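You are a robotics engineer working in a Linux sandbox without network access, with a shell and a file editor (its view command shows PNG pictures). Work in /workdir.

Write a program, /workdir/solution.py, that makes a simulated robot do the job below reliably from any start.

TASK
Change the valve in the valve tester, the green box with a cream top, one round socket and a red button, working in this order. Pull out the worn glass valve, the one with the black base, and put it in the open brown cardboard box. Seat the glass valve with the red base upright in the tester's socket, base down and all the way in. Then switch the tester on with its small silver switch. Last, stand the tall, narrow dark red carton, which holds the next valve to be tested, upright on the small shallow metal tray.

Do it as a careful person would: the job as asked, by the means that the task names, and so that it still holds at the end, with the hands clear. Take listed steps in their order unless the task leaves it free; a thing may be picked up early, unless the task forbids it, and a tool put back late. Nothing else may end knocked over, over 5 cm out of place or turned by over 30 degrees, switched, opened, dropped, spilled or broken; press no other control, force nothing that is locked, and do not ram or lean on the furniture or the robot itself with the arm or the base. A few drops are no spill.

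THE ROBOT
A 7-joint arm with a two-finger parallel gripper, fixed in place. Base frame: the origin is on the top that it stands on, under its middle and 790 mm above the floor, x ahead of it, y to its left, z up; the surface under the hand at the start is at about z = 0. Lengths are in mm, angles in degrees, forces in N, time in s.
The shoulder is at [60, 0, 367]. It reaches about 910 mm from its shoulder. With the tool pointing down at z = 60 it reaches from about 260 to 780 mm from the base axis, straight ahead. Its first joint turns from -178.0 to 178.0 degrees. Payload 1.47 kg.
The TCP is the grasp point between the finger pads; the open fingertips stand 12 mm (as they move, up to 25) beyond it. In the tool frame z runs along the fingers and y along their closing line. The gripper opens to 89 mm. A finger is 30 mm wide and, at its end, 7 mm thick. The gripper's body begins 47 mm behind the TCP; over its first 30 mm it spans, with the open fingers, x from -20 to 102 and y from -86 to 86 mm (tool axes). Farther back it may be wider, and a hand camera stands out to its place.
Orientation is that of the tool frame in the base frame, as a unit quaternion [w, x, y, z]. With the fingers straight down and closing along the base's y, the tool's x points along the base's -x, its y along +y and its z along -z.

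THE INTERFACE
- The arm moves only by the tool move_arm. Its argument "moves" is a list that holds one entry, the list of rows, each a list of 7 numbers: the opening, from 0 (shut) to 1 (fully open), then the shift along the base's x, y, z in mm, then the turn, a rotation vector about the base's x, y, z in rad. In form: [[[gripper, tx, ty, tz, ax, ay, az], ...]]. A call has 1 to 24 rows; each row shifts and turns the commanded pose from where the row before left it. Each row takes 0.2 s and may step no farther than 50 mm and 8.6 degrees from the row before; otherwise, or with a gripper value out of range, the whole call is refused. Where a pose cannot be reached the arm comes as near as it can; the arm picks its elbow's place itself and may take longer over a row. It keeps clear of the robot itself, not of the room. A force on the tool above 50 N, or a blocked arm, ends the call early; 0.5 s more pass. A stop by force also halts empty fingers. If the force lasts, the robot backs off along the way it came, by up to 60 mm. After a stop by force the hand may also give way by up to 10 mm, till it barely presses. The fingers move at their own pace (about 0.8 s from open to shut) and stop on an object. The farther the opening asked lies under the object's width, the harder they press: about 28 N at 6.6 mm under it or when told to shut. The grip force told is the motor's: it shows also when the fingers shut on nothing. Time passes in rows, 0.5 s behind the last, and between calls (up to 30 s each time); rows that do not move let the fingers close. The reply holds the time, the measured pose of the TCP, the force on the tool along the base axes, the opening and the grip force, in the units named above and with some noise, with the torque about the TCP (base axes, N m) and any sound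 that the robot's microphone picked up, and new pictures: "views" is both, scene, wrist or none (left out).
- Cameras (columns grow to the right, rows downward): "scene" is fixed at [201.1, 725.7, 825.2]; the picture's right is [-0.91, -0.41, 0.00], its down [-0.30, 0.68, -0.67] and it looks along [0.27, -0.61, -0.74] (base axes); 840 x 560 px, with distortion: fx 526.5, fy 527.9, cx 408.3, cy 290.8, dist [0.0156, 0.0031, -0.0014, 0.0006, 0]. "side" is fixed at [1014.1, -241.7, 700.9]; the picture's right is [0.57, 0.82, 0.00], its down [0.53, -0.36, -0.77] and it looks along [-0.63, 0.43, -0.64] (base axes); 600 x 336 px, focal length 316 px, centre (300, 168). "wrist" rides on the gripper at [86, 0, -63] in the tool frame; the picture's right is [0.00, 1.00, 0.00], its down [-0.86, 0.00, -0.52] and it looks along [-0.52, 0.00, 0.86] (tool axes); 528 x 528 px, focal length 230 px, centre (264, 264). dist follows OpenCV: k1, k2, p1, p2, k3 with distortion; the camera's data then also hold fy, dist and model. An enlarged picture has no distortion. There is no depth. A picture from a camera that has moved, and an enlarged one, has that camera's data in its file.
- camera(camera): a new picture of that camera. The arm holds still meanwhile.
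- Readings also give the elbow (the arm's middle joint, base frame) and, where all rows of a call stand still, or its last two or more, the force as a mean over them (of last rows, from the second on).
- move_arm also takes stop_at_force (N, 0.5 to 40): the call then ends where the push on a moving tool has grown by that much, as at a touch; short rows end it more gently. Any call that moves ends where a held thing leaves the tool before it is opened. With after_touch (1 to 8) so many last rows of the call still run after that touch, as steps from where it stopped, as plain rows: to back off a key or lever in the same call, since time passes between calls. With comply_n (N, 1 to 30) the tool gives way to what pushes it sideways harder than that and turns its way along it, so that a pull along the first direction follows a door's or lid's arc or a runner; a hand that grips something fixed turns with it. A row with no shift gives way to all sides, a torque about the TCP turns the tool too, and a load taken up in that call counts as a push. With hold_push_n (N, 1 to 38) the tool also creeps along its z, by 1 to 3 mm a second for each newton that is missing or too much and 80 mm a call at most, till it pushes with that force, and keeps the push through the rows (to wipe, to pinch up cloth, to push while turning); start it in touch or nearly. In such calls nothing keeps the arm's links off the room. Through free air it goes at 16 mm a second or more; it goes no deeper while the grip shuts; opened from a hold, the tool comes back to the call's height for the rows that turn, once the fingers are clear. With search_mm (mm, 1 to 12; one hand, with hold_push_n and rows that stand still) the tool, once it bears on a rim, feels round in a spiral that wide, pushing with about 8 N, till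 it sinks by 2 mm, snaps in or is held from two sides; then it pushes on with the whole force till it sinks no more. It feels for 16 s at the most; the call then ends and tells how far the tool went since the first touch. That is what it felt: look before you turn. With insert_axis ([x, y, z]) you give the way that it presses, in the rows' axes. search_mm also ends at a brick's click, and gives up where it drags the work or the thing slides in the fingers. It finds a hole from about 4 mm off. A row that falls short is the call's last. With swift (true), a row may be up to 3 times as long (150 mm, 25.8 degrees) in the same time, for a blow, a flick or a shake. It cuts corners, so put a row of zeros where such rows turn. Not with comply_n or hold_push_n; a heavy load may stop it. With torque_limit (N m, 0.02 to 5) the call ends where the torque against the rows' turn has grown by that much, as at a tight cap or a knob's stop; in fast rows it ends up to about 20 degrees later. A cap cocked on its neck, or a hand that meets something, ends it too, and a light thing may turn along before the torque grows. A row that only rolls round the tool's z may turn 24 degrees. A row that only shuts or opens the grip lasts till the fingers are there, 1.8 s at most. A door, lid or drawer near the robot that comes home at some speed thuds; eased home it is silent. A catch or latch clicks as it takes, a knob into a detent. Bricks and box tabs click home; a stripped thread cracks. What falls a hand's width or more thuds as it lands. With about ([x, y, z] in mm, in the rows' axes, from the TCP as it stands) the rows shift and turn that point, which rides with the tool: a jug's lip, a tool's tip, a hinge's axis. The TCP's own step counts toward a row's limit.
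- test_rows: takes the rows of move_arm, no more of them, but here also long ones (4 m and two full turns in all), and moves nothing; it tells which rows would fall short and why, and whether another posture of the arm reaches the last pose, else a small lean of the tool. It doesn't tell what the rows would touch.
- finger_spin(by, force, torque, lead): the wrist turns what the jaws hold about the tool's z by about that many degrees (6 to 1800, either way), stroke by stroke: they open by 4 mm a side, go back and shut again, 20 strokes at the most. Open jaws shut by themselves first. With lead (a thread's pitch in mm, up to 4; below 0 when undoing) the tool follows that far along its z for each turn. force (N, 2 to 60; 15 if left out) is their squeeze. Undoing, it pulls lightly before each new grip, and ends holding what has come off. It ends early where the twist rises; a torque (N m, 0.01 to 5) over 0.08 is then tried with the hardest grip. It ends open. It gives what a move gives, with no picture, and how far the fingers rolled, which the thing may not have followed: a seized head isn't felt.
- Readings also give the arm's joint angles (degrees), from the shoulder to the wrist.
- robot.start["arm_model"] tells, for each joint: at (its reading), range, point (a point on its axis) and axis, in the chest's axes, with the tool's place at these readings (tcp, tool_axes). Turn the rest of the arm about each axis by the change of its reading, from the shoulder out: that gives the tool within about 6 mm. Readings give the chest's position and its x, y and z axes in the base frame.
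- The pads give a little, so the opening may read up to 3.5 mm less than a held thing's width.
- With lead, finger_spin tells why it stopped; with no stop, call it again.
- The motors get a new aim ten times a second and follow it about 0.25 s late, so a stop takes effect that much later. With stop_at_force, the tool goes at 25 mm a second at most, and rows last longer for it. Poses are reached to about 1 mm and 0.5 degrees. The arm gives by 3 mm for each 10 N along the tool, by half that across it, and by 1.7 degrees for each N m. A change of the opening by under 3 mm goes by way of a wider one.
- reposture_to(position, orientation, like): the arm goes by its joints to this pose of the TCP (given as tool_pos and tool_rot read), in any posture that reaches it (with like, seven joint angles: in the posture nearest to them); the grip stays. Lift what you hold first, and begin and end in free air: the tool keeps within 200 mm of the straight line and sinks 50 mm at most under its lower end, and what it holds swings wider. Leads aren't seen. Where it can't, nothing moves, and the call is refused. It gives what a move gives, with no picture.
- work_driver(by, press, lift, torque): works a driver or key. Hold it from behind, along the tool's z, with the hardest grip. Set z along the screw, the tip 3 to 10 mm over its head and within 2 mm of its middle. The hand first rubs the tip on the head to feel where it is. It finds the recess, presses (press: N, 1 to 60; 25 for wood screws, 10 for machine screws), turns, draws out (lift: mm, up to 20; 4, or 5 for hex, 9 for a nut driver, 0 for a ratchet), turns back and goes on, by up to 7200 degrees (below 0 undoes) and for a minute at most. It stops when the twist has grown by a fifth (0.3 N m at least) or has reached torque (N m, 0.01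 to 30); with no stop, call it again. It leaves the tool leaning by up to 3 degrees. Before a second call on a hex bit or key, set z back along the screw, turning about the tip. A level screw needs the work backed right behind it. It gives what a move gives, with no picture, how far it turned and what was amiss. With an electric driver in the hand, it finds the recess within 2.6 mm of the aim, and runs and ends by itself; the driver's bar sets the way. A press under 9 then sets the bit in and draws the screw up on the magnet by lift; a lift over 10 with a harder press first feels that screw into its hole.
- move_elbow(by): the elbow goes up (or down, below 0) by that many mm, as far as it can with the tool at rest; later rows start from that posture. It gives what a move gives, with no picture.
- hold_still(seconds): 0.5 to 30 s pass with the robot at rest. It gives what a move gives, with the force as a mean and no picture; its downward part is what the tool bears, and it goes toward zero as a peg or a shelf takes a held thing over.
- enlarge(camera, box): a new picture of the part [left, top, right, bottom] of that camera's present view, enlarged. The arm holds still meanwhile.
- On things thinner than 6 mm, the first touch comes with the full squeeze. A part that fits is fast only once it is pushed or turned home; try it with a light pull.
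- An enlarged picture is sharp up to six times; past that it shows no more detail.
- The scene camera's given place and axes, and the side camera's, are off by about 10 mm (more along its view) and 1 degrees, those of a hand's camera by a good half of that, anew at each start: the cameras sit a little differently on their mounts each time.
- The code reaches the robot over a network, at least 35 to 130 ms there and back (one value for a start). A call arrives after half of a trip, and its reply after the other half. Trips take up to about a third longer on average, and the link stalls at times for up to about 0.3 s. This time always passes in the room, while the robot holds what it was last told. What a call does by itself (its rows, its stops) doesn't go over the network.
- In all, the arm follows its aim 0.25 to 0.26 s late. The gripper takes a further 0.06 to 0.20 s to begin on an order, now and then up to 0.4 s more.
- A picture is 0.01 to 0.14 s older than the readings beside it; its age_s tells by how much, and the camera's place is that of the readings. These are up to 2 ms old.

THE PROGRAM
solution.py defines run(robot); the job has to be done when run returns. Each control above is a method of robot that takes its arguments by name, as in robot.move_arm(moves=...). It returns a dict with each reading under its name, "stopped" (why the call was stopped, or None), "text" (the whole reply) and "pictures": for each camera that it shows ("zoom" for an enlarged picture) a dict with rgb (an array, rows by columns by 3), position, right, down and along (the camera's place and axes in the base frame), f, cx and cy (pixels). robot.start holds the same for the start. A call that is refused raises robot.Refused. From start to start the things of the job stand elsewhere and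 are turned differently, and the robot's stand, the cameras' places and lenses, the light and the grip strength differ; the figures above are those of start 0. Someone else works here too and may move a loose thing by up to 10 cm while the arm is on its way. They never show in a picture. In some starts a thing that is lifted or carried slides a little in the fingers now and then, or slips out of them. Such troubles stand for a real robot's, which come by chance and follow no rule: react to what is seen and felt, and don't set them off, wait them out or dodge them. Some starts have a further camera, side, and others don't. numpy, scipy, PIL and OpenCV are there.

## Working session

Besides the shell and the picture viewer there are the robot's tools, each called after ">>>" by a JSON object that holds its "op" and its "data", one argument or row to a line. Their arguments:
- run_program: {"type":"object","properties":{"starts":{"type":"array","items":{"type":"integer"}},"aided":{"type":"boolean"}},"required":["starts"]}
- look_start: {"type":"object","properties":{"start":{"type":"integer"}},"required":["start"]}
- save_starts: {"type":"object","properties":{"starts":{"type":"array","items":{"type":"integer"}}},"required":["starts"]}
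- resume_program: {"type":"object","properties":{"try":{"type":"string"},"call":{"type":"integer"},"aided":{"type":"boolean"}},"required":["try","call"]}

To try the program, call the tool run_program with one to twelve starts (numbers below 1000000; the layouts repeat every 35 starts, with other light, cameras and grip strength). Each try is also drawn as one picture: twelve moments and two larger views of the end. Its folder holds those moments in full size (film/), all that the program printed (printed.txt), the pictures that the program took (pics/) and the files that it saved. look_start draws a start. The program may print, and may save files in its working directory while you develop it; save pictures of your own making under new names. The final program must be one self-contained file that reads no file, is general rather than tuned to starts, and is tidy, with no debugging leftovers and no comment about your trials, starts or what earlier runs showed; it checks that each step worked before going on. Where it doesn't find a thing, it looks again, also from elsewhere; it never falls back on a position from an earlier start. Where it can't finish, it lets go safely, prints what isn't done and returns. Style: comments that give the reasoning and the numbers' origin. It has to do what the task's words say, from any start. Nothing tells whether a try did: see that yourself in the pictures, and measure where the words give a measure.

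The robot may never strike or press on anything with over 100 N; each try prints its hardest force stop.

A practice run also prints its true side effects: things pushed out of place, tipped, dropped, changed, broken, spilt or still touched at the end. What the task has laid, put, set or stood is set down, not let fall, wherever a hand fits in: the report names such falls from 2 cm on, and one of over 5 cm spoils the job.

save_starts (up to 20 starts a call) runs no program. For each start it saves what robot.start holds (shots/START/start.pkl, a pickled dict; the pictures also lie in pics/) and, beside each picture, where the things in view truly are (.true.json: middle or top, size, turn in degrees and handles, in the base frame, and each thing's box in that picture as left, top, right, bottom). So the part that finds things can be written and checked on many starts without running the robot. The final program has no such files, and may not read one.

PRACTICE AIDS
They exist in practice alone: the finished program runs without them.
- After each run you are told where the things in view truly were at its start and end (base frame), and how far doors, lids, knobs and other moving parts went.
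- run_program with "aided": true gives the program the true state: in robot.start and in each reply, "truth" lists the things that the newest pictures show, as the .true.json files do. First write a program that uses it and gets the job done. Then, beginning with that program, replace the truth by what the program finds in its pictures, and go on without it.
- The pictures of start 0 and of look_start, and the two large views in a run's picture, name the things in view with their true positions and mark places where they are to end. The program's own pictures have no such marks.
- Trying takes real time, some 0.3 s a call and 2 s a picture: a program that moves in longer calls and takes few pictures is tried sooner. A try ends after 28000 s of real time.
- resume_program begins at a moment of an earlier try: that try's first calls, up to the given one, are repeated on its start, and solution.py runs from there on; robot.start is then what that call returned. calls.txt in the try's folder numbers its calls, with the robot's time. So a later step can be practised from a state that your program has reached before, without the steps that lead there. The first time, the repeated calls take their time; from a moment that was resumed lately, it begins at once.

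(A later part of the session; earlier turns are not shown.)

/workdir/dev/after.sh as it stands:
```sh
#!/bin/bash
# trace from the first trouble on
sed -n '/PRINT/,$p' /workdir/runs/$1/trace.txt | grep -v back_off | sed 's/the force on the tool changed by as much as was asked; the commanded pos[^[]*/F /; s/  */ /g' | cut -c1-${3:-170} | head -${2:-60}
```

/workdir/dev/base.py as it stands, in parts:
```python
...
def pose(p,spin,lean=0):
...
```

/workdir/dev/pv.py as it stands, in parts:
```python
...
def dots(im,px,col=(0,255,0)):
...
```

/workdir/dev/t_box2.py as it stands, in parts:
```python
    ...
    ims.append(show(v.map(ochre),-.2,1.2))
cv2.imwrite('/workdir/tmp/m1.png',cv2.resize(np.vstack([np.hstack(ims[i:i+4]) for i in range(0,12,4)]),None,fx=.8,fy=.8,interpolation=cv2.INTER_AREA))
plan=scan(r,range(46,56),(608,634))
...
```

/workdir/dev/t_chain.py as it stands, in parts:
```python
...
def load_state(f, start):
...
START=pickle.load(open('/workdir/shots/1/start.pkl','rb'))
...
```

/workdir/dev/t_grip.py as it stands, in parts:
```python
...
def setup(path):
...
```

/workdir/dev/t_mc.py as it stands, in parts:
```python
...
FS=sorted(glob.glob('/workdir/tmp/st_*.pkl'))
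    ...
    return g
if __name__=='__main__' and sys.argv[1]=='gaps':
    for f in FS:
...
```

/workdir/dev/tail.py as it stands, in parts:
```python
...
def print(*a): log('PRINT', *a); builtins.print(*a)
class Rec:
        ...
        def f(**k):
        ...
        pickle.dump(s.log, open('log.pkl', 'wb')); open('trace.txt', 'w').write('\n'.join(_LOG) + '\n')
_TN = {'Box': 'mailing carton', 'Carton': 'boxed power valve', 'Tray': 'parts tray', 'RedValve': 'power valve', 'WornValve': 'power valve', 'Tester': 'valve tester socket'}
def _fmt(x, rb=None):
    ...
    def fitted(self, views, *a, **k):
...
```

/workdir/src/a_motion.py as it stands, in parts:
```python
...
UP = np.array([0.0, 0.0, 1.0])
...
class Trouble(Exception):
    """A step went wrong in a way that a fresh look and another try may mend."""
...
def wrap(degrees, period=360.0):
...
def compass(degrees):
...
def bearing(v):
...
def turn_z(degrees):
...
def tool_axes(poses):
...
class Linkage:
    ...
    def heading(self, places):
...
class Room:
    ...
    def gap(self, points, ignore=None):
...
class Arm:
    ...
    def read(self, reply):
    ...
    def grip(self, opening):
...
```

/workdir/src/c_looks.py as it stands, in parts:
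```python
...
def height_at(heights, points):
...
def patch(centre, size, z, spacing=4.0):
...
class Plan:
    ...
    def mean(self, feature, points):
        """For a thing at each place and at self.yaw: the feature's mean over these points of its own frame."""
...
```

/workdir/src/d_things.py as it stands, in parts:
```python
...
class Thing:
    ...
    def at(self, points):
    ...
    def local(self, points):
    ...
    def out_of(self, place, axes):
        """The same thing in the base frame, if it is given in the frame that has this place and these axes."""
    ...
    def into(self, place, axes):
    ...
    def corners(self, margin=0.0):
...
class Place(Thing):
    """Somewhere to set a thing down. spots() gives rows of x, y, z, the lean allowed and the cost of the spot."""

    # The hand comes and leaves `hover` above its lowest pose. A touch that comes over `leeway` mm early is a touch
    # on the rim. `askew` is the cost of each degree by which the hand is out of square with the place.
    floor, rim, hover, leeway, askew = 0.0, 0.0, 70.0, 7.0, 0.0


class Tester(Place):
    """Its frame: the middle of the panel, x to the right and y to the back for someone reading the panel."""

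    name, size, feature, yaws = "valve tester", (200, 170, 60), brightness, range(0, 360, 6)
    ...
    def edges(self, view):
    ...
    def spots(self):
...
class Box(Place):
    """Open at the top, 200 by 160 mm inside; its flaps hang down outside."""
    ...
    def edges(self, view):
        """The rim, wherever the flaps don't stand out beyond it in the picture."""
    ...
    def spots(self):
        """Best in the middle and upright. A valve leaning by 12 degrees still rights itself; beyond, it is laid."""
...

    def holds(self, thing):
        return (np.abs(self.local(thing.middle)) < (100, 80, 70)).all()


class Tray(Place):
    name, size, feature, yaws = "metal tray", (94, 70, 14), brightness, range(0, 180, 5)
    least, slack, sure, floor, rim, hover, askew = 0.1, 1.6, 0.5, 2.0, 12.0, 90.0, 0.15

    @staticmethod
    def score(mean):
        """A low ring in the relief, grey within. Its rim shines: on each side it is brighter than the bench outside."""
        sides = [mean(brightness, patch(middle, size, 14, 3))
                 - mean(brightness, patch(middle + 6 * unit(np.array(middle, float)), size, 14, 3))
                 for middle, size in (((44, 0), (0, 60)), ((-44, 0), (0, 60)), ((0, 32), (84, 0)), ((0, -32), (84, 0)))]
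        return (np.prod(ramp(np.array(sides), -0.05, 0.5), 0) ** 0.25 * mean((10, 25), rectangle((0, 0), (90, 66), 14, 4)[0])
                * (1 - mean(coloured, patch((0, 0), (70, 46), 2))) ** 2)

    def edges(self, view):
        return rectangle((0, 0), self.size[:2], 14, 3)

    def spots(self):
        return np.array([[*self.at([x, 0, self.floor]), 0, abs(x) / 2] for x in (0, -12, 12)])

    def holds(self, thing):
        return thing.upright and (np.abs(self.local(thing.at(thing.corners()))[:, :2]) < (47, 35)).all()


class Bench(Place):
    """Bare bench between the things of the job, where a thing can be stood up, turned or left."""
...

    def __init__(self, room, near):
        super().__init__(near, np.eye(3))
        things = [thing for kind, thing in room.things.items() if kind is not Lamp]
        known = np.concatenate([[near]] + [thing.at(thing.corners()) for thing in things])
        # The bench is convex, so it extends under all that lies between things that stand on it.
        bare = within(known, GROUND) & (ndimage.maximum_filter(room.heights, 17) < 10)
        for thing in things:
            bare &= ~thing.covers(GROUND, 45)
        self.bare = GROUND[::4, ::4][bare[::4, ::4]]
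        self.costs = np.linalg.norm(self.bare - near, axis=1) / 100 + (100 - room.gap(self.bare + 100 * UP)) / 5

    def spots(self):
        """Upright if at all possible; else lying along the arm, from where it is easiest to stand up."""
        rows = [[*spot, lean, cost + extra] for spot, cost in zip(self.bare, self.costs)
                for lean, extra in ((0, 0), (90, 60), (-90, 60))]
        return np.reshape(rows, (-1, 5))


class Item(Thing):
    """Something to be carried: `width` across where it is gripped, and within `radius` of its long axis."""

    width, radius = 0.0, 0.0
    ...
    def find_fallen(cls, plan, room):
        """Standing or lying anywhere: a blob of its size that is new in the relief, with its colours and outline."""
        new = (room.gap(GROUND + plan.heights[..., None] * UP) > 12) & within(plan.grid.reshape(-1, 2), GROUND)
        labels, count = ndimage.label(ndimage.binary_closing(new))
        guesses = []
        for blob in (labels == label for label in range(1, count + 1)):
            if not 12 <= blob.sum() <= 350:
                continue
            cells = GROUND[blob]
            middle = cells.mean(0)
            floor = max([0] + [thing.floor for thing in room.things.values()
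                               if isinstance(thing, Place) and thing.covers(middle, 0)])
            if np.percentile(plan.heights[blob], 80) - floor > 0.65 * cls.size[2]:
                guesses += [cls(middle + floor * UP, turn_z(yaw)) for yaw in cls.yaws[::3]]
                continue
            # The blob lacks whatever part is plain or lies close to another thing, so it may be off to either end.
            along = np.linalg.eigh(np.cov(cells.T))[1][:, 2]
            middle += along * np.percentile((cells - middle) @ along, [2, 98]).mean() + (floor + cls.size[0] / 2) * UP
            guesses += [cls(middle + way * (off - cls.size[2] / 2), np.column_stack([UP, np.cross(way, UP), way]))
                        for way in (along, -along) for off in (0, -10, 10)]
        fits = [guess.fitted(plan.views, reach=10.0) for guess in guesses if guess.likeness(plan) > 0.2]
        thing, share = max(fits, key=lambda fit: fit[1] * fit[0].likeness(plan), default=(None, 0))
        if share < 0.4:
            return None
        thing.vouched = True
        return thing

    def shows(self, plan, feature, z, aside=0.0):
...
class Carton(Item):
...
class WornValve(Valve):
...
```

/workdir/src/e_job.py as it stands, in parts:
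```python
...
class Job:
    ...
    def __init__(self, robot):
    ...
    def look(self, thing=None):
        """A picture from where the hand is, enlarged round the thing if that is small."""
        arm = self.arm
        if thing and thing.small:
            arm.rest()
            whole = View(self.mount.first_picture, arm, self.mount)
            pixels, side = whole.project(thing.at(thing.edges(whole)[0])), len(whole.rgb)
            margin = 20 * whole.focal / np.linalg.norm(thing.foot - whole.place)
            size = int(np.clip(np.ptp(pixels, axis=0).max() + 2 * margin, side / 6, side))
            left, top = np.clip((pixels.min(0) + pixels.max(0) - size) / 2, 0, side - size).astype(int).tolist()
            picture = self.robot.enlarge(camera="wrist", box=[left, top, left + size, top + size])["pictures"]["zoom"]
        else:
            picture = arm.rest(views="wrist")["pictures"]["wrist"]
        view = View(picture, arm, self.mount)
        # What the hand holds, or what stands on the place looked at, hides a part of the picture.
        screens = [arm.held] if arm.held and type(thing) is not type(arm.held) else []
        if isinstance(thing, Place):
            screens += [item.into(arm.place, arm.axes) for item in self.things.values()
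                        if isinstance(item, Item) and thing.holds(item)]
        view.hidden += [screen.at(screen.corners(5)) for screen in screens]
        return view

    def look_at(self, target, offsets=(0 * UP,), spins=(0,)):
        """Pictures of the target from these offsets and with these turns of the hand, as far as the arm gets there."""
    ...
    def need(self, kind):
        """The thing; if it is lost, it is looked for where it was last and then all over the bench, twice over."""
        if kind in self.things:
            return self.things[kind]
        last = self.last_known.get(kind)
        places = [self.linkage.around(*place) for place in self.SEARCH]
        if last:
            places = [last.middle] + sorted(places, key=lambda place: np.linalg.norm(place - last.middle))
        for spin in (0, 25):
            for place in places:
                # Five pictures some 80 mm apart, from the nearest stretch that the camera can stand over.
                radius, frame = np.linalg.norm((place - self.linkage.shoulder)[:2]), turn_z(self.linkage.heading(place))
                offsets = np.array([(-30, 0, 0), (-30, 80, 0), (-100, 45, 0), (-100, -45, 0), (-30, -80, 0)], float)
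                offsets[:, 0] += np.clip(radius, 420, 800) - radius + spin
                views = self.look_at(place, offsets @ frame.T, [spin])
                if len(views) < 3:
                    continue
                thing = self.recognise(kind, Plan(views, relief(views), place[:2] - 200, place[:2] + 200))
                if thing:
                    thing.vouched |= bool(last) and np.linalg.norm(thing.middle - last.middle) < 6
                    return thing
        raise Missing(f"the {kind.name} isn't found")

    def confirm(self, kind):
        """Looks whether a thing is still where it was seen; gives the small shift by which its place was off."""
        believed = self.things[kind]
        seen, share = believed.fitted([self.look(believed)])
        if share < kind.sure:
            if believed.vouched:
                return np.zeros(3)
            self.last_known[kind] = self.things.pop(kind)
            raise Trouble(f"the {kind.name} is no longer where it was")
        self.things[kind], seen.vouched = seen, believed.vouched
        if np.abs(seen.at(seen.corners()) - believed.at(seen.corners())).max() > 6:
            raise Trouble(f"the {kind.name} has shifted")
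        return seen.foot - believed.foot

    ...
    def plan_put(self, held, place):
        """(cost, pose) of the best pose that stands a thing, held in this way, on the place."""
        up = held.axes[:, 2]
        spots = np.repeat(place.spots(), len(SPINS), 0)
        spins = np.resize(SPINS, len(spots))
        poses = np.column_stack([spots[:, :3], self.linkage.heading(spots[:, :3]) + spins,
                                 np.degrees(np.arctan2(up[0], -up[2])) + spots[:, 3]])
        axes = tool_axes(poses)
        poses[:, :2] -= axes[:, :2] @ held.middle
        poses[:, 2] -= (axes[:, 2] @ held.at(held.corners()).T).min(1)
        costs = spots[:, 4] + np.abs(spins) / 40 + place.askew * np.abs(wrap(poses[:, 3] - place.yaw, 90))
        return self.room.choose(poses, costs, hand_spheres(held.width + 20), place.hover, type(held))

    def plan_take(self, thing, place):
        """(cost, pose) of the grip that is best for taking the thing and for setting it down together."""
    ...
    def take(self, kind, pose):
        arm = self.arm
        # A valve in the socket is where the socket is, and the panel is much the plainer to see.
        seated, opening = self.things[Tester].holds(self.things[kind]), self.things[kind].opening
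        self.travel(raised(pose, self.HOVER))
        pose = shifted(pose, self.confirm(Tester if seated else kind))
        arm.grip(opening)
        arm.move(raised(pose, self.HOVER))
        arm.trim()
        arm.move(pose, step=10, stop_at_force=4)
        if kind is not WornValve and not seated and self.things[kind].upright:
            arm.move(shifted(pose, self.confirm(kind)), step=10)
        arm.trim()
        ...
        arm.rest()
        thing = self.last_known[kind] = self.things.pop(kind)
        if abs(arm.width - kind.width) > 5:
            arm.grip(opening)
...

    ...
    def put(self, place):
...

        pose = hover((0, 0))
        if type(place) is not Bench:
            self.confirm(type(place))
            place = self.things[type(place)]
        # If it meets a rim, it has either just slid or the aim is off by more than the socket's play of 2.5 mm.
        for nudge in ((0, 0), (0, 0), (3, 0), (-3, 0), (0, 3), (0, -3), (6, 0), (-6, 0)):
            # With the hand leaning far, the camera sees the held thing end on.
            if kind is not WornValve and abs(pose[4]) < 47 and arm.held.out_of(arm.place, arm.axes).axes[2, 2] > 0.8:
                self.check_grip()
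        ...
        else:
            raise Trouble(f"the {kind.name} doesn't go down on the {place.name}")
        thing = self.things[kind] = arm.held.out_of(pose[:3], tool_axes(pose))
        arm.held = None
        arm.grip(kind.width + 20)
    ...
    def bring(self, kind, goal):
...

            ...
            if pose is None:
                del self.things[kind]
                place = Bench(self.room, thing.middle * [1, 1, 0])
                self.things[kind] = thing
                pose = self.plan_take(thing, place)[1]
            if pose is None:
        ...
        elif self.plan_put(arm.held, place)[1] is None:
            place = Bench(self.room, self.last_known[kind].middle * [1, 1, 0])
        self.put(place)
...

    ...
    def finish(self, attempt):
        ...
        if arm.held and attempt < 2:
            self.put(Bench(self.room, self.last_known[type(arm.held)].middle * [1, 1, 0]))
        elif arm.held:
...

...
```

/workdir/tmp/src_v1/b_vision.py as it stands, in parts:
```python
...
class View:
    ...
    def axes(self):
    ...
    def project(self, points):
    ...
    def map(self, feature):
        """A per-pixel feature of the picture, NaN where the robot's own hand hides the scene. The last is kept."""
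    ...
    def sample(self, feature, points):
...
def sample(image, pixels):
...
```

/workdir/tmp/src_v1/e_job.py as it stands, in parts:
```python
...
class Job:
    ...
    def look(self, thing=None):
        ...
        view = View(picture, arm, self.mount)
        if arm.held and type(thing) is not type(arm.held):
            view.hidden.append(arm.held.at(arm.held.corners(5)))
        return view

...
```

```bash
cd /workdir; dev/after.sh 015_start9 200 | grep -v "^ fit" | head -42; echo ======; dev/after.sh 015_start11 200 | grep -v "^ fit" | head -50; echo =====; dev/after.sh 015_start1 24
```

```text
PRINT Trying again: the valve with the red base slipped out of the fingers
[92-91 t179 c1.1] recognise(RedValve, Plan) -> RedValve[651.4 145.8 15.5] y0 t90 err[-0.4 0.2 0.5] tt91 
[92-91 t179 c0.1] plan_take(RedValve[651.4 145.8 15.5] y0 t90, Tester[770.8 21.6 0. ] y-135 t0) -> (inf, None) 
[92-91 t179 c0.4] plan_take(RedValve[651.4 145.8 15.5] y0 t90, Bench[612.6 134.2 0. ] y0 t0) -> (102.64, [621.7 136.9 36.1 16.7 0. ]) 
[93-94 t188 c0.1] confirm(RedValve) -> [ 0.1 -0.5 0. ] 
[92-104 t202 c0.2] take(RedValve, [621.7 136.9 36.1 16.7 0. ]) -> None 
 STOP 111 stopped in row 2: F [609.5, 82.2, 35.8] [0.2, -0.5, 0.0] 29.8
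[107-112 t214 c0.0] lower([609.2 81.4 36. 8.4 0.1], Bench[612.6 134.2 0. ] y0 t0) -> True [ 0.4 0.6 -0.2] gap 13
[105-114 t216 c0.7] put(Bench[612.6 134.2 0. ] y0 t0) -> None 
[127-126 t236 c2.0] recognise(RedValve, Plan) -> RedValve[640.9 86.5 15.5] y0 t90 err[-0.5 2.6 0.5] tt91 
[127-126 t236 c0.1] plan_take(RedValve[640.9 86.5 15.5] y0 t90, Tester[770.8 21.6 0. ] y-135 t0) -> (inf, None) 
[127-126 t236 c0.5] plan_take(RedValve[640.9 86.5 15.5] y0 t90, Bench[600.5 83.6 0. ] y0 t0) -> (87.91, [585. 82.5 36.1 4.1 0. ]) 
[128-129 t246 c0.1] confirm(RedValve) -> [-0.6 0.5 0. ] 
[127-137 t258 c0.1] take(RedValve, [585. 82.5 36.1 4.1 0. ]) -> None 
 STOP 141 stopped in row 2: F [584.8, 77.5, 36.2] [-0.6, -0.4, 0.8] 28.7
[140-142 t266 c0.0] lower([584.8 77.7 36.2 8.4 -0.1], Bench[600.5 83.6 0. ] y0 t0) -> True [ 0. -0.1 -0. ] gap 13
[138-144 t269 c0.5] put(Bench[600.5 83.6 0. ] y0 t0) -> None 
[157-156 t288 c2.7] recognise(RedValve, Plan) -> RedValve[641.6 85.8 15.5] y0 t90 err[-0.7 2.5 0.5] tt91 
[157-156 t288 c0.1] plan_take(RedValve[641.6 85.8 15.5] y0 t90, Tester[770.8 21.6 0. ] y-135 t0) -> (inf, None) 
[157-156 t288 c0.7] plan_take(RedValve[641.6 85.8 15.5] y0 t90, Bench[601.3 82.5 0. ] y0 t0) -> (87.88, [585.8 81.2 36.1 4.7 0. ]) 
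[158-159 t301 c0.1] confirm(RedValve) -> [-0.5 0.4 0. ] 
[157-169 t315 c0.2] take(RedValve, [585.8 81.2 36.1 4.7 0. ]) -> None 
 STOP 175 stopped in row 2: F [585.1, 77.1, 36.0] [0.5, 0.3, 0.2] 28.7
[172-176 t325 c0.0] lower([584.9 77.8 36.1 8.4 -0.1], Bench[601.3 82.5 0. ] y0 t0) -> True [ 0.2 0.3 -0.2] gap 13
[170-178 t328 c0.8] put(Bench[601.3 82.5 0. ] y0 t0) -> None 
[191-190 t350 c2.4] recognise(RedValve, Plan) -> RedValve[641.1 87.2 15.5] y0 t90 err[ 0.3 -0.6 0.5] tt91 
[191-190 t350 c0.1] plan_take(RedValve[641.1 87.2 15.5] y0 t90, Tester[770.8 21.6 0. ] y-135 t0) -> (inf, None) 
[191-190 t350 c1.1] plan_take(RedValve[641.1 87.2 15.5] y0 t90, Bench[601.3 79.4 0. ] y0 t0) -> (87.85, [586.1 76.4 36.1 11.2 0. ]) 
[192-193 t364 c0.1] confirm(RedValve) -> [-0.3 -1. 0. ] 
[191-200 t375 c0.1] take(RedValve, [586.1 76.4 36.1 11.2 0. ]) -> None 
 STOP 204 stopped in row 2: F [585.7, 77.1, 37.0] [-0.2, 0.3, 1.1] 28.7
[203-205 t383 c0.0] lower([584.6 77.7 37. 8.4 0.2], Bench[601.3 79.4 0. ] y0 t0) -> True [ 0. -0.6 0.3] gap 14
[201-207 t386 c0.5] put(Bench[601.3 79.4 0. ] y0 t0) -> None 
[220-219 t405 c2.8] recognise(RedValve, Plan) -> RedValve[641. 85.2 15.5] y0 t90 err[-0.3 1.3 0.5] tt91 
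[220-219 t405 c0.1] plan_take(RedValve[641. 85.2 15.5] y0 t90, Tester[770.8 21.6 0. ] y-135 t0) -> (inf, None) 
[220-219 t405 c0.9] plan_take(RedValve[641. 85.2 15.5] y0 t90, Bench[600.7 81.3 0. ] y0 t0) -> (87.85, [585.2 79.9 36.1 5.4 0. ]) 
[221-222 t417 c0.1] confirm(RedValve) -> [-0.3 0.3 0. ] 
[220-230 t428 c0.1] take(RedValve, [585.2 79.9 36.1 5.4 0. ]) -> None 
 STOP 235 stopped in row 2: F [583.7, 77.9, 36.6] [-0.8, -0.9, 0.8] 29.0
[233-236 t438 c0.0] lower([584.3 77.7 36.7 8.4 -0.3], Bench[600.7 81.3 0. ] y0 t0) -> True [-0.5 0.4 -0.1] gap 13
[231-238 t440 c0.5] put(Bench[600.7 81.3 0. ] y0 t0) -> None 
[251-250 t460 c2.2] recognise(RedValve, Plan) -> RedValve[639.9 87.5 15.5] y0 t90 err[ 0.1 -0.9 0.5] tt91 
======
PRINT Trying again: the dark red carton slipped out of the fingers
[130-129 t255 c3.1] recognise(Carton, Plan) -> Carton[608.9 40.4 19. ] y0 t90 err[0.7 0.3 0. ] tt90 
[130-129 t255 c0.2] plan_take(Carton[608.9 40.4 19. ] y0 t90, Tray[666. 130.1 0. ] y127 t0) -> (inf, None) 
[130-129 t255 c0.9] plan_take(Carton[608.9 40.4 19. ] y0 t90, Bench[573.7 72.3 0. ] y0 t0) -> (93.71, [586.7 60.6 39. -42.3 0. ]) 
[131-131 t270 c0.1] confirm(Carton) -> [-0.9 0.3 0. ] 
[130-142 t285 c0.2] take(Carton, [586.7 60.6 39. -42.3 0. ]) -> None 
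 STOP 149 stopped in row 2: F [596.0, 207.5, 38.7] [0.7, 0.8, 1.1] 37.9
[145-150 t299 c0.0] lower([596.3 206.3 38.7 21.1 -0.1], Bench[573.7 72.3 0. ] y0 t0) -> True [-0.5 1. -0. ] gap 15
[143-152 t302 c0.5] put(Bench[573.7 72.3 0. ] y0 t0) -> None 
[165-164 t320 c1.7] recognise(Carton, Plan) -> Carton[624.8 218.4 19. ] y0 t90 err[0.4 0.4 0. ] tt90 
[165-164 t320 c0.1] plan_take(Carton[624.8 218.4 19. ] y0 t90, Tray[666. 130.1 0. ] y127 t0) -> (inf, None) 
[165-164 t320 c0.2] plan_take(Carton[624.8 218.4 19. ] y0 t90, Bench[580.4 201.4 0. ] y0 t0) -> (81.29, [559.4 193.4 39. 20.9 0. ]) 
[166-166 t329 c0.1] confirm(Carton) -> [-0.9 -0.4 0. ] 
[165-176 t343 c0.1] take(Carton, [559.4 193.4 39. 20.9 0. ]) -> None 
 STOP 183 stopped in row 2: F [558.6, 191.3, 38.8] [0.3, 0.0, 1.0] 38.2
[179-184 t355 c0.0] lower([559. 191.9 38.8 21.1 0.1], Bench[580.4 201.4 0. ] y0 t0) -> True [-0.3 -0.5 -0. ] gap 16
[177-186 t357 c0.3] put(Bench[580.4 201.4 0. ] y0 t0) -> None 
[199-198 t376 c1.9] recognise(Carton, Plan) -> Carton[624.8 217.2 19. ] y0 t90 err[ 0.6 -0.2 0. ] tt90 
[199-198 t376 c0.1] plan_take(Carton[624.8 217.2 19. ] y0 t90, Tray[666. 130.1 0. ] y127 t0) -> (inf, None) 
[199-198 t376 c0.2] plan_take(Carton[624.8 217.2 19. ] y0 t90, Bench[580.6 199.8 0. ] y0 t0) -> (81.29, [559.7 191.5 39. 21.6 0. ]) 
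[200-200 t385 c0.1] confirm(Carton) -> [-5.7 -2. 0. ] 
[199-207 t396 c0.1] take(Carton, [559.7 191.5 39. 21.6 0. ]) -> None 
 STOP 211 stopped in row 2: F [559.4, 192.3, 37.8] [-0.5, -0.7, 0.3] 38.0
[210-212 t405 c0.0] lower([558.8 191.8 37.7 21.1 -0.2], Bench[580.6 199.8 0. ] y0 t0) -> True [0.6 0.4 0.1] gap 14
[208-214 t408 c0.5] put(Bench[580.6 199.8 0. ] y0 t0) -> None 
[227-226 t426 c2.0] recognise(Carton, Plan) -> Carton[630.3 218.3 19. ] y0 t90 err[-0. 0.2 0. ] tt90 
[227-226 t426 c0.1] plan_take(Carton[630.3 218.3 19. ] y0 t90, Tray[666. 130.1 0. ] y127 t0) -> (inf, None) 
[227-226 t426 c0.2] plan_take(Carton[630.3 218.3 19. ] y0 t90, Bench[586. 201.2 0. ] y0 t0) -> (81.34, [565. 193.1 39. 21. 0. ]) 
[228-228 t436 c0.1] confirm(Carton) -> [-5. -1.9 0. ] 
[227-236 t449 c0.2] take(Carton, [565. 193.1 39. 21. 0. ]) -> None 
 STOP 241 stopped in row 2: F [559.4, 191.4, 39.3] [-0.7, -0.1, 0.7] 38.2
[239-242 t458 c0.0] lower([559. 191.9 39.5 21.1 0.1], Bench[586. 201.2 0. ] y0 t0) -> True [ 0.4 -0.4 -0.2] gap 16
[237-244 t461 c0.4] put(Bench[586. 201.2 0. ] y0 t0) -> None 
[257-256 t480 c2.6] recognise(Carton, Plan) -> Carton[630.3 219.5 19. ] y0 t90 err[0.1 0.1 0. ] tt90 
[257-256 t480 c0.1] plan_take(Carton[630.3 219.5 19. ] y0 t90, Tray[666. 130.1 0. ] y127 t0) -> (inf, None) 
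[257-256 t480 c0.3] plan_take(Carton[630.3 219.5 19. ] y0 t90, Bench[586.1 202.1 0. ] y0 t0) -> (81.35, [565.2 193.9 39. 21.5 0. ]) 
[258-258 t490 c0.1] confirm(Carton) -> [-4.6 -1.9 0. ] 
[257-267 t503 c0.1] take(Carton, [565.2 193.9 39. 21.5 0. ]) -> None 
 STOP 272 stopped in row 2: F [559.1, 191.3, 38.8] [0.5, -0.3, 0.5] 37.9
[270-273 t512 c0.0] lower([558.8 191.8 38.5 21.1 0.5], Bench[586.1 202.1 0. ] y0 t0) -> True [ 0.1 -0.5 0.3] gap 15
[268-275 t515 c0.4] put(Bench[586.1 202.1 0. ] y0 t0) -> None 
[288-287 t533 c3.0] recognise(Carton, Plan) -> Carton[629.2 218.4 19. ] y0 t90 err[-0.2 0.4 0. ] tt90 
[288-287 t533 c0.1] plan_take(Carton[629.2 218.4 19. ] y0 t90, Tray[666. 130.1 0. ] y127 t0) -> (inf, None) 
[288-287 t533 c0.3] plan_take(Carton[629.2 218.4 19. ] y0 t90, Bench[584.8 201.4 0. ] y0 t0) -> (81.32, [563.8 193.3 39. 21. 0. ]) 
[289-289 t544 c0.1] confirm(Carton) -> [-5.3 -2. 0. ] 
[288-297 t557 c0.2] take(Carton, [563.8 193.3 39. 21. 0. ]) -> None 
 STOP 302 stopped in row 2: F [558.6, 192.4, 38.4] [0.4, 0.5, 0.0] 38.2
[300-303 t566 c0.0] lower([559.3 192. 38.4 21.1 0.1], Bench[584.8 201.4 0. ] y0 t0) -> True [-0.6 0.3 -0. ] gap 15
[298-305 t569 c0.4] put(Bench[584.8 201.4 0. ] y0 t0) -> None 
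[318-317 t588 c2.2] recognise(Carton, Plan) -> Carton[629.1 219.5 19. ] y0 t90 err[-0.2 0.4 0. ] tt90 
=====
PRINT Trying again: the valve with the black base slipped out of the fingers
 fit 0.68 WornValve[605.4 281.4 15.5] y0 t90 err[-0.4 -0.1 0.5] tt91
 fit 0.37 WornValve[619.5 269. 15.5] y0 t90 err[ 13. -13.2 0.5] tt91
 fit 0.68 WornValve[605.4 281.4 15.5] y0 t90 err[-0.4 -0.1 0.5] tt91
 fit 0.39 WornValve[548.4 333.9 15.5] y0 t90 err[ 1.8 -2.8 0.5] tt91
 fit 0.41 WornValve[548.1 334.1 15.5] y0 t90 err[ 1.6 -2.6 0.5] tt91
 fit 0.42 WornValve[549.6 332.6 15.5] y0 t90 err[ 3.2 -4. 0.5] tt91
[59-58 t133 c2.9] recognise(WornValve, Plan) -> WornValve[605.4 281.4 15.5] y0 t90 err[-0.4 -0.1 0.5] tt91 
[59-58 t133 c0.1] plan_take(WornValve[605.4 281.4 15.5] y0 t90, Box[430.9 482.3 0. ] y116 t0) -> (inf, None) 
[59-58 t133 c0.1] plan_take(WornValve[605.4 281.4 15.5] y0 t90, Bench[576.6 309.9 0. ] y0 t0) -> (inf, None) 
PRINT Trying again: the hand has no room to take the valve with the black base
 fit 0.64 WornValve[606. 281. 15.5] y0 t90 err[ 0.1 -0.6 0.5] tt91
 fit 0.64 WornValve[605.9 281. 15.5] y0 t90 err[ 0.1 -0.6 0.5] tt91
 fit 0.39 WornValve[550.2 332.8 15.5] y0 t90 err[ 3.2 -4.3 0.5] tt91
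 fit 0.37 WornValve[550. 332.9 15.5] y0 t90 err[ 3.1 -4.2 0.5] tt91
 fit 0.41 WornValve[550.3 332.6 15.5] y0 t90 err[ 3.4 -4.4 0.5] tt91
[69-68 t156 c2.5] recognise(WornValve, Plan) -> WornValve[605.9 281. 15.5] y0 t90 err[ 0.1 -0.6 0.5] tt91 
[69-68 t156 c5.2] plan_take(WornValve[605.9 281. 15.5] y0 t90, Box[430.9 482.3 0. ] y116 t0) -> (103.74, [594.5 292.2 36.1 -44.6 0. ]) 
 fit 0.58 WornValve[605.3 282.4 15.5] y0 t90 err[-0.3 1.1 0.5] tt91
[70-71 t173 c0.2] confirm(WornValve) -> [-0.6 1.4 0. ] 
[69-79 t185 c0.2] take(WornValve, [594.5 292.2 36.1 -44.6 0. ]) -> None 
 fit 0.86 Box[431. 482. 0.] y116 t0 err[ 1. 3. -0.] tt0
[81-81 t190 c0.1] confirm(Box) -> [ 0.1 -0.2 0. ] 
 STOP 86 stopped in row 12: the force on the tool changed by as much as was asked; the commanded po [464.8, 493.5, 42.9] [-0.3, -0.2, 0.6] 30.2
```

```bash
cd /workdir; for f in runs/01[1-5]_*/trace.txt; do awk '/survey\(0\)/{exit} /fit .* Tray/{printf "%s@%s,%s ", $2, $3, $4}' $f | sed 's/Tray\[//g'; echo -n " | "; grep -B1 "confirm(Tray)" $f | grep fit | sed 's/.*fit \([0-9.]*\).*err\[\([^]]*\)\].*/\1(\2)/; s/  */ /g' | tr '\n' ' '; echo; done | cut -c1-170; cd dev; cat > t_tray4.py <<'EOF'
from st import *
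r=setup('../runs/015_start0'); t=Tray([690,160.6,0],turn_z(138)); ims=[]
for v in r.V:
    if v.tag!='confirm_Tray': continue
    px=v.project(t.middle); print(v.i,v.place,t.fitted([v])[1],t.fitted([v])[0].foot)
    im=cv2.resize(bgr(v,1.3),None,fx=2,fy=2,interpolation=cv2.INTER_CUBIC); dots(im,v.project(t.at(t.edges(v)[0]))[::3]*2+.5)
    ims.append(cv2.getRectSubPix(im,(400,400),tuple(map(float,px*2))))
cv2.imwrite('/workdir/tmp/m1.png',np.hstack(ims[:4]))
EOF
timeout 200 python3 t_tray4.py
```

```text
0.68@689.5,161.6 0.38@896.2,86.1 0.52@856.5,109.1  | 0.89(0.1 0.3 0. ) 
0.91@666.1,130.1 0.33@895.9,86.3 0.46@855.7,110.1 0.34@642.6,127.5  | 0.91(-0.2 -0.5 0. ) 
0.92@689.6,161.5 0.38@896.7,85.1 0.52@856.5,108.8  | 0.93(-0.2 -0.3 -0. ) 
0.85@689.6,161.2 0.31@896.9,84.7 0.35@858.3,112.6  | 
0.87@562.2,212.3 0.34@895.7,86.3 0.43@855.,110.8  | 
0.79@724.7,196.8  | 0.94( 0. -0.1 0. ) 
0.89@689.9,160.9  | 0.92(-0.2 -0.4 -0. ) 
0.85@689.8,161.3 0.34@895.6,87.2 0.47@855.9,110.4  | 0.88(-0.5 -0.1 0. ) 
0.90@654.6,126. 0.33@859.5,52.1 0.35@804.8,58.7  | 0.94( 0.5 0.1 -0. ) 
0.89@627.,102.8  | 0.94(-0.8 0.3 0. ) 
0.85@689.5,161.1 0.32@896.4,86.  | 
0.81@689.6,161.2 0.37@896.6,85.1  | 0.85(-0.5 -0.4 0. ) 
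0.91@689.4,161.7  | 0.94( 0.1 -0.1 0. ) 
0.89@654.2,125.9 0.40@859.8,51.7 0.44@820.1,75. 0.38@,144.9  | 0.89(0.1 0.5 0. ) 
0.88@690.,161.1 0.31@930.6,182.9 0.35@896.,85.6 0.33@587.1,-76.7 0.33@654.6,88.1  | 0.84(-1.2 -0.6 0. ) 
0.91@627.,103.1  | 0.88(-0.5 0.5 0. ) 
0.89@689.7,161.4 0.35@896.9,85.2  | 
0.69@689.3,161.4 0.36@896.2,86.2 0.53@856.5,109.1  | 
0.92@666.,130.2  | 
0.91@689.5,161.6 0.35@897.4,84.6 0.52@856.3,109.4  | 
0.93@689.9,161.3 0.30@896.7,85.8 0.43@856.7,109.5  | 
0.91@689.4,161. 0.32@896.6,84.9 0.48@855.5,109.8  | 0.92(-0.5 -0.5 -0. ) 
0.87@689.6,161.5 0.32@896.2,85.9 0.46@856.2,109.8  | 
0.81@724.3,196.8  | 0.92(0.1 0.4 0. ) 
0.80@689.7,161.2  | 0.87(-0.2 -0.4 -0. ) 
0.85@640.9,149. 0.33@897.3,85. 0.49@856.6,109.3  | 
0.83@608.7,90.8 0.31@586.9,-76.5 0.37@895.9,85.9  | 0.00( 21.9 -11.4 0. ) 0.73(-0.7 0.1 0. ) 
0.93@562.2,212.5 0.38@897.5,84.8 0.45@855.4,110.1  | 0.00( 61.4 -73.7 0. ) 0.96(-0.8 0.2 0. ) 
0.74@724.5,196.8 0.50@891.3,144.7 0.32@621.1,-41.2  | 0.90(-0.3 0.1 0. ) 
0.89@629.7,146.5 0.30@895.9,85.9  | 0.00(-51.4 -82.6 0. ) 0.89(-0.3 0.2 0. ) 
0.82@689.5,161.3 0.32@895.5,86.3 0.49@855.4,110. 0.33@929.2,184.4  | 0.90(-0.8 0.1 -0. ) 
0.88@689.3,161.5 0.31@897.1,84.8 0.52@855.4,110.3  | 0.91(-1. 0.1 0. ) 
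0.90@689.3,161.4  | 0.78( 4.7 -4. 0. ) 0.41( 9.5 -8. 0. ) 0.51(-4.6 4.5 0. ) 0.46(-4.8 5. 0. ) 0.13(160.9 -37.7 -0. ) 0.90( 0.2 -0.6 -0. ) 0.71( 0.4 -0.7 -0. ) 
0.69@689.7,161.1 0.34@897.2,84.9 0.30@859.2,113.  | 0.91(0.3 0. 0. ) 0.85(0.2 0. 0. ) 
0.91@666.,130.1  | 
0.90@689.6,161.4 0.32@895.6,86.7 0.46@855.4,110.4  | 0.87(-0.4 -0.4 0. ) 0.94(-0.5 -0.2 0. ) 
0.75@689.6,161.3 0.37@896.7,85. 0.51@856.3,109.1  | 0.91(-0.4 -0.4 0. ) 0.85(-0.3 -0.4 0. ) 
0.84@689.6,161.5 0.33@897.,84.7 0.51@856.5,109.1  | 
0.83@689.7,161. 0.32@897.3,84.6 0.31@586.9,-76.8  | 0.71(-0.3 -1. 0. ) 0.81(-1. -0.1 0. ) 
0.80@724.2,196.9 0.31@620.8,-40.8  | 
184 [656.6 132.8 265. ] 0.4640050311711436 [696.1 156.6   0. ]
187 [661.9 128.4 264.9] 0.4969363149223427 [686.3 165.8   0. ]
200 [657.8 131.7 265.8] 0.25333721654156294 [686.3 165.6   0. ]
211 [654.4 135.9 262.9] 0.6543796883694466 [691.5 161.1   0. ]
318 [898.4 149.3 253.4] 0.0 [690.  160.6   0. ]
341 [661.3 199.3 254.2] 0.5113455634935333 [691.5 160.8   0. ]
356 [667.1 192.9 267.4] 0.7873438523337798 [691.5 160.6   0. ]
```

View /workdir/tmp/m1.png

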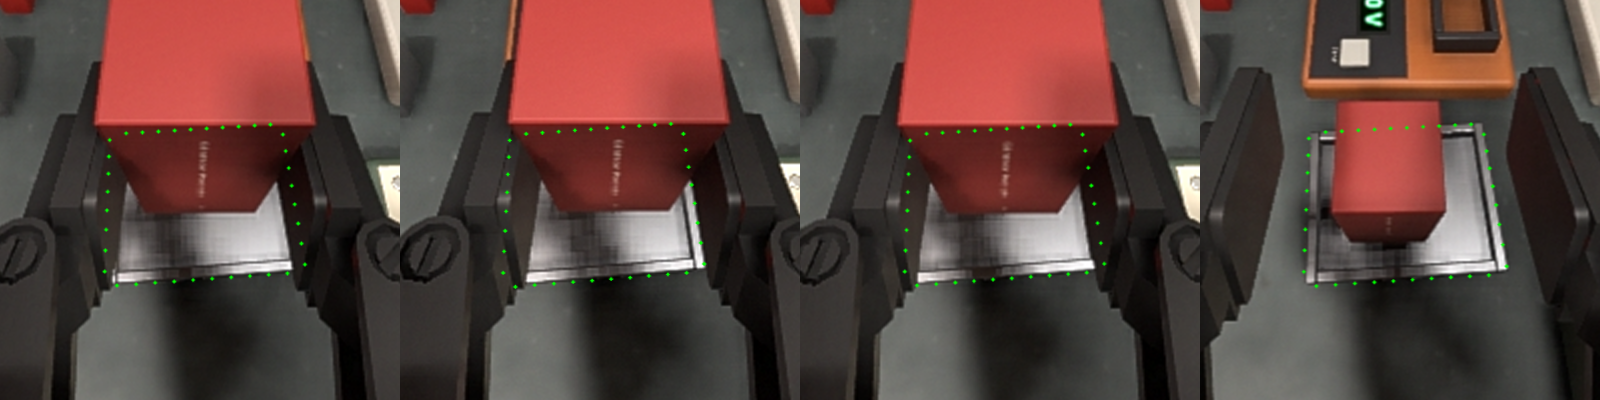

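```bash
cd /workdir/dev; cat > t_vis.py <<'EOF'
from st import *
TN={'Box':'mailing carton','Carton':'boxed power valve','Tray':'parts tray'}
for p in sys.argv[1:]:
    r=setup(p); o=[]; box=[]
    for v in r.V:
        if v.tag=='confirm_Tray':
            u=tr(v,'parts tray',v.place); c=tr(v,'boxed power valve',v.place)
            if u is None or c is None: continue
            t=Tray([*u['centre'][:2],0],turn_z(u['yaw']))
            ca=Carton(np.array(c['centre'])-47.5*UP,turn_z(c['yaw'])).into(v.tool_place,v.tool_axes); v.hidden.append(ca.at(ca.corners(5)))
            o.append('p%.0f:%.2f'%(np.degrees(np.arcsin(v.tool_axes[2,0])),np.isfinite(v.sample(brightness,t.at(t.edges(v)[0]))).mean()))
        if v.tag=='confirm_Box':
            u=tr(v,'mailing carton',v.place); t=Box([*u['centre'][:2],0],turn_z(u['yaw'])); c=tr(v,'power valve',v.tool_place)
            held=np.linalg.norm(np.array(c['centre'])-v.tool_place)<60
            if held: ca=WornValve(np.array(c['centre'])-40.5*UP,np.eye(3)).into(v.tool_place,v.tool_axes); v.hidden.append(ca.at(ca.corners(5)))
            s=v.sample(cardboard,t.at(patch((0,0),(180,140),6)))
            box.append('%s vis%.2f area%d'%('held' if held else 'IN',np.isfinite(v.sample(brightness,t.at(t.edges(v)[0]))).mean(),16*np.sum(s<0.3)))
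    print(r.name,o,box,flush=True)
EOF
timeout 550 python3 t_vis.py ../runs/015_* ../runs/014_start{76,77,79,82,87} ../runs/012_start{39,51,85} ../runs/008_start3
```

```text
015_start0 ['p65:0.26', 'p65:0.31', 'p65:0.26', 'p65:0.76', 'p28:0.00', 'p28:0.39', 'p31:0.52'] ['held vis0.57 area224', 'IN vis0.70 area2240']
015_start1 ['p11:0.56', 'p11:0.70'] ['held vis0.44 area384', 'IN vis0.57 area2272']
015_start11 [] ['held vis0.72 area16', 'IN vis0.84 area1712']
015_start13 ['p10:0.62', 'p10:0.73'] ['held vis0.72 area32', 'IN vis0.84 area1856']
015_start19 ['p-1:0.69', 'p-0:0.71'] ['held vis0.66 area16', 'IN vis0.75 area1664']
015_start5 [] []
015_start53 ['p10:0.63', 'p13:0.75'] ['held vis0.73 area96', 'IN vis0.83 area2080']
015_start9 [] ['held vis0.71 area32', 'IN vis0.72 area1520']
014_start76 ['p10:0.44', 'p10:0.49'] ['held vis0.49 area576', 'held vis0.55 area512']
014_start77 ['p-0:1.00', 'p-0:0.54'] ['held vis0.73 area608']
014_start79 ['p9:0.65'] ['held vis0.70 area256', 'held vis0.57 area288']
014_start82 ['p0:1.00', 'p0:0.63'] ['held vis0.37 area0', 'held vis0.72 area16']
014_start87 ['p-0:0.67'] ['held vis0.47 area0', 'held vis0.66 area0']
012_start39 ['p10:0.65'] ['held vis0.76 area48']
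012_start51 ['p0:0.66'] ['held vis0.58 area16']
012_start85 ['p10:0.64'] ['held vis0.59 area64']
008_start3 ['p11:0.50'] ['held vis0.64 area32']
```

```bash
cd /workdir; python3 - <<'EOF'
def sub(p,*pairs):
    s=open(p).read()
    for old,new in pairs:
        assert s.count(old)==1,(p,old,s.count(old)); s=s.replace(old,new)
    open(p,'w').write(s)
sub('src/e_job.py',
('''        # What the hand holds, or what stands on the place looked at, hides a part of the picture.
        screens = [arm.held] if arm.held and type(thing) is not type(arm.held) else []
        if isinstance(thing, Place):
            screens += [item.into(arm.place, arm.axes) for item in self.things.values()
                        if isinstance(item, Item) and thing.holds(item)]
        view.hidden += [screen.at(screen.corners(5)) for screen in screens]
''','''        if arm.held and type(thing) is not type(arm.held):
            view.hidden.append(arm.held.at(arm.held.corners(5)))
'''),
('''                    thing.vouched |= bool(last) and np.linalg.norm(thing.middle - last.middle) < 6
''','''                    # Dark clutter can pass for the worn valve, so off the tester that needs a close look as well.
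                    distinct = kind is not WornValve or thing.foot[2] >= Tester.floor
                    thing.vouched = distinct and bool(last) and np.linalg.norm(thing.middle - last.middle) < 6
'''),
('''            self.last_known[kind] = self.things.pop(kind)
            raise Trouble(f"the {kind.name} is no longer where it was")
''','''            self.forget(kind)
            raise Trouble(f"the {kind.name} is no longer where it was")
'''),
('''    def confirm(self, kind):
''','''    def forget(self, kind):
        """Takes a thing out of the room, keeping only where to look for it first."""
        self.last_known[kind] = self.things.pop(kind)
        return self.last_known[kind]

    def confirm(self, kind):
'''),
('''        thing = self.last_known[kind] = self.things.pop(kind)
''','''        thing = self.forget(kind)
'''),
('''                self.last_known[kind] = self.things.pop(kind)
                raise Trouble(f"the hand has no room to take''','''                self.forget(kind)
                raise Trouble(f"the hand has no room to take'''),
('''        if type(place) is not Bench:
            self.confirm(type(place))
''','''        # With the hand leaning far, the camera sees the held thing end on, and the small tray is hidden behind it.
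        leaning = abs(pose[4]) > 47
        if type(place) in ((Box, Tester) if leaning else (Box, Tester, Tray)):
            self.confirm(type(place))
'''),
('''            # With the hand leaning far, the camera sees the held thing end on.
            if kind is not WornValve and abs(pose[4]) < 47 and arm''','''            if kind is not WornValve and not leaning and arm'''),
('''        thing = self.things[kind] = arm.held.out_of(pose[:3], tool_axes(pose))
''','''        self.things[kind] = arm.held.out_of(pose[:3], tool_axes(pose))
'''),
('''            self.last_known[kind] = self.things.pop(kind)
        else:
            thing.vouched = type(place) is Box  # there it need not stay standing
            self.confirm(kind)
            self.confirm(type(place))
''','''            self.forget(kind)
        elif type(place) is not Box:
            self.confirm(kind)
        elif not (place.is_filled(self.look()) or any(map(place.is_filled, self.look_at(place.foot)))):
            self.forget(kind)
            raise Trouble(f"the {kind.name} doesn't show in the box")
'''),
('''        costs = spots[:, 4] + np.abs(spins) / 40 + place.askew * np.abs(wrap(poses[:, 3] - place.yaw, 90))
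''','''        costs = spots[:, 4] + np.abs(spins) / 40 + place.askew(axes @ held.axes)
'''),
('''Bench(self.room, thing.middle * [1, 1, 0])''','''Bench(self.room, thing)'''),
('''Bench(self.room, self.last_known[kind].middle * [1, 1, 0])''','''Bench(self.room, self.last_known[kind])'''),
('''Bench(self.room, self.last_known[type(arm.held)].middle * [1, 1, 0])''','''Bench(self.room, self.last_known[type(arm.held)])'''),
('''                del self.things[kind]
                place = Bench(self.room, thing)
                self.things[kind] = thing
''','''                place = Bench(self.room, thing)
'''),
)
sub('src/d_things.py',
('''    # on the rim. `askew` is the cost of each degree by which the hand is out of square with the place.
    floor, rim, hover, leeway, askew = 0.0, 0.0, 70.0, 7.0, 0.0
''','''    # on the rim.
    floor, rim, hover, leeway = 0.0, 0.0, 70.0, 7.0

    def askew(self, attitudes):
        """The cost of each of these attitudes (axes) of the thing that is set down."""
        return 0.0
'''),
('''    least, slack, sure, floor, rim, hover, askew = 0.1, 1.6, 0.5, 2.0, 12.0, 90.0, 0.15
''','''    least, slack, sure, floor, rim, hover = 0.1, 1.6, 0.58, 2.0, 12.0, 90.0
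'''),
('''    def holds(self, thing):
        return thing.upright and (np.abs''','''    def askew(self, attitudes):
        """Square with the tray, the carton has most room on it."""
        return 0.15 * np.abs(wrap(bearing(attitudes[..., 0]) - self.yaw, 90))

    def holds(self, thing):
        return thing.upright and (np.abs'''),
('''        return (np.abs(self.local(thing.middle)) < (100, 80, 70)).all()
''','''        return (np.abs(self.local(thing.middle)) < (100, 80, 70)).all()

    def is_filled(self, view):
        """Whether something other than card shows on its floor, at least as large as a valve's base (750 sq mm)."""
        return 16 * np.sum(view.sample(cardboard, self.at(patch((0, 0), (180, 140), self.floor, 4))) < 0.3) > 750
'''),
('''    def __init__(self, room, near):
        super().__init__(near, np.eye(3))
        things = [thing for kind, thing in room.things.items() if kind is not Lamp]
''','''    def __init__(self, room, item):
        near = item.middle * [1, 1, 0]
        super().__init__(near, turn_z(room.linkage.heading(near)))
        things = [thing for kind, thing in room.things.items() if kind not in (Lamp, type(item))]
'''),
('''(100 - room.gap(self.bare + 100 * UP)) / 5
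''','''(100 - room.gap(self.bare + 100 * UP, type(item))) / 5
'''),
('''        """Upright if at all possible; else lying along the arm, from where it is easiest to stand up."""
''','''        """Upright if at all possible, else lying."""
'''),
('''        return np.reshape(rows, (-1, 5))
''','''        return np.reshape(rows, (-1, 5))

    def askew(self, attitudes):
        """What lies with its top away from the robot is the easiest to stand up with the next grip."""
        return -20 * attitudes[..., 2] @ self.axes[:, 0]
'''),
('''        if share < 0.4:
            return None
        thing.vouched = True
        return thing
''','''        return thing if share > cls.sure else None
'''),
)
EOF
cd dev; cat > t_lie.py <<'EOF'
"""random lying things: does the chain of plans stand them at their goal?"""
from t_mc import *
seed=int(sys.argv[1])
for n in range(seed,seed+int(sys.argv[2])):
    rng=np.random.default_rng(n); f=FS[rng.integers(len(FS))]; job=load_state(f,START); kind,goal=((Carton,Tray),(RedValve,Tester))[n%2]
    job.things.pop(WornValve); old=job.things.pop(kind)
    if kind is Carton: job.things.pop(RedValve)
    for i in range(2000):
        m=old.foot+(job.things[goal].foot-old.foot)*rng.uniform(0,1)+[*rng.normal(0,50,2),0]; way=compass(rng.uniform(0,360)); m[2]=kind.size[0]/2
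        t=kind(m-way*kind.size[2]/2,np.column_stack([UP,np.cross(way,UP),way]))
        if job.room.gap(t.at([[0,0,z] for z in np.linspace(10,kind.size[2]-10,6)])).min()>kind.size[0]/2-.01 and height_at(job.room.heights,t.at(t.corners())).max()<10: break
    steps=[]; t0=time.process_time(); s0='%s %s (%d,%d) top %.0f'%(f[16:-4],kind.__name__,*m[:2],wrap(bearing(way)-job.linkage.heading(m)))
    for k in range(4):
        job.things[kind]=t; place=job.things[goal]; c,pose=job.plan_take(t,place)
        if pose is None: place=Bench(job.room,t); c,pose=job.plan_take(t,place)
        if pose is None: steps.append('NOROOM'); break
        held=t.into(pose[:3],tool_axes(pose)); p2=job.plan_put(held,place)[1]; t=held.out_of(p2[:3],tool_axes(p2))
        steps.append('%s(%.0f p%.0f>%.0f)'%('goal' if type(place) is goal else 'stand' if t.upright else 'lay',c,pose[4],p2[4]))
        if type(place) is goal: break
    print(n,s0,' '.join(steps),'t%.0f'%(time.process_time()-t0),flush=True)
EOF
sed -i "s/^if __name__=='__main__' and sys.argv\[1\]=='gaps'/if __name__=='__main__' and sys.argv[1]=='gaps'/" t_mc.py; export OMP_NUM_THREADS=1 OPENBLAS_NUM_THREADS=1; (timeout 400 python3 t_lie.py 0 30 > ../tmp/mc_a.txt 2>&1 &) ; timeout 400 python3 t_lie.py 100 30 > ../tmp/mc_b.txt 2>&1; sleep 20; cat ../tmp/mc_a.txt ../tmp/mc_b.txt | cut -d' ' -f3-
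```

```text
Carton (562,50) top -119 stand(43 p-15>75) goal(2 p10>10) t1
RedValve (387,322) top 74 goal(25 p-15>75) t0
Carton (601,81) top -153 goal(59 p60>-30) t0
RedValve (439,230) top 3 goal(25 p-15>75) t0
Carton (592,234) top -70 goal(22 p-33>57) t0
RedValve (466,253) top 149 goal(21 p60>-30) t0
Carton (377,227) top -153 goal(28 p48>-42) t0
RedValve (366,174) top -17 lay(89 p20>20) lay(67 p20>20) lay(67 p20>20) lay(67 p20>20) t2
Carton (618,145) top -61 lay(82 p48>48) stand(33 p48>-42) goal(2 p10>10) t5
RedValve (611,150) top -57 goal(65 p48>-42) t0
Carton (625,89) top 43 goal(34 p-25>65) t0
RedValve (568,46) top -124 goal(23 p-15>75) t0
Carton (511,216) top 143 stand(63 p-15>75) goal(1 p10>10) t1
RedValve (525,235) top -127 lay(74 p0>0) goal(26 p-15>75) t1
Carton (563,249) top 142 goal(43 p60>-30) t0
RedValve (548,74) top -144 NOROOM t0
Carton (631,60) top -131 NOROOM t0
RedValve (559,5) top 6 goal(49 p-15>75) t0
Carton (601,130) top -42 lay(85 p0>0) goal(31 p-25>65) t3
RedValve (505,15) top -9 lay(68 p20>20) lay(66 p20>20) lay(63 p20>20) lay(63 p20>20) t6
Carton (614,112) top 97 goal(26 p-33>57) t0
RedValve (485,316) top 43 lay(73 p20>20) lay(68 p0>0) lay(68 p0>0) lay(68 p0>0) t3
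Carton (554,210) top 128 stand(56 p-15>75) goal(3 p10>10) t2
RedValve (557,-8) top -2 goal(40 p-15>75) t0
Carton (568,161) top -89 lay(94 p20>20) goal(37 p-33>57) t1
RedValve (540,278) top 152 lay(74 p20>20) goal(18 p-25>65) t1
Carton (564,111) top -116 goal(46 p-25>65) t0
RedValve (533,11) top -12 goal(40 p-15>75) t0
Carton (631,69) top -175 goal(51 p60>-30) t0
RedValve (547,80) top 37 NOROOM t0
Carton (603,132) top 90 goal(33 p-33>57) t0
RedValve (499,252) top 76 goal(74 p48>-42) t0
Carton (513,289) top -35 stand(40 p-15>75) goal(2 p10>10) t1
RedValve (550,203) top 48 goal(63 p48>-42) t0
Carton (582,192) top 115 goal(41 p-25>65) t0
RedValve (489,218) top -167 lay(73 p0>0) lay(68 p0>0) goal(26 p-15>75) t2
Carton (616,136) top 137 lay(68 p20>20) lay(63 p0>0) stand(38 p-15>75) goal(7 p0>-0) t3
RedValve (362,268) top 19 lay(69 p20>20) goal(28 p-15>75) t1
Carton (342,214) top 122 goal(23 p60>-30) t0
RedValve (590,209) top 175 lay(73 p0>0) goal(18 p-25>65) t1
Carton (491,230) top -5 lay(62 p0>0) lay(61 p0>0) lay(61 p0>0) lay(61 p0>0) t3
RedValve (437,307) top 50 goal(32 p-15>75) t0
Carton (538,79) top 103 lay(77 p-15>-15) goal(36 p-25>65) t2
RedValve (401,215) top -96 lay(86 p0>0) goal(18 p-25>65) t1
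Carton (556,66) top 132 lay(84 p20>20) lay(64 p20>20) stand(45 p-15>75) goal(1 p10>10) t3
RedValve (552,18) top 76 goal(31 p-25>65) t0
Carton (617,180) top -35 goal(43 p-33>57) t0
RedValve (624,39) top 61 NOROOM t0
Carton (567,41) top 177 lay(68 p0>0) goal(24 p-33>57) t1
RedValve (562,188) top -179 lay(74 p0>0) goal(29 p-15>75) t1
Carton (566,42) top -157 stand(45 p-15>75) goal(2 p10>10) t1
RedValve (470,185) top -46 NOROOM t0
Carton (578,136) top -79 goal(56 p60>-30) t0
RedValve (591,28) top 60 goal(27 p-33>57) t0
Carton (587,59) top -130 stand(53 p-15>75) goal(2 p10>10) t2
RedValve (320,190) top 43 goal(19 p-25>65) t0
Carton (604,100) top 109 stand(42 p-15>75) goal(2 p10>10) t2
RedValve (600,197) top 94 NOROOM t0
Carton (397,242) top -38 stand(48 p-15>75) goal(3 p10>10) t3
RedValve (589,175) top -82 lay(81 p0>0) goal(18 p-25>65) t1
```

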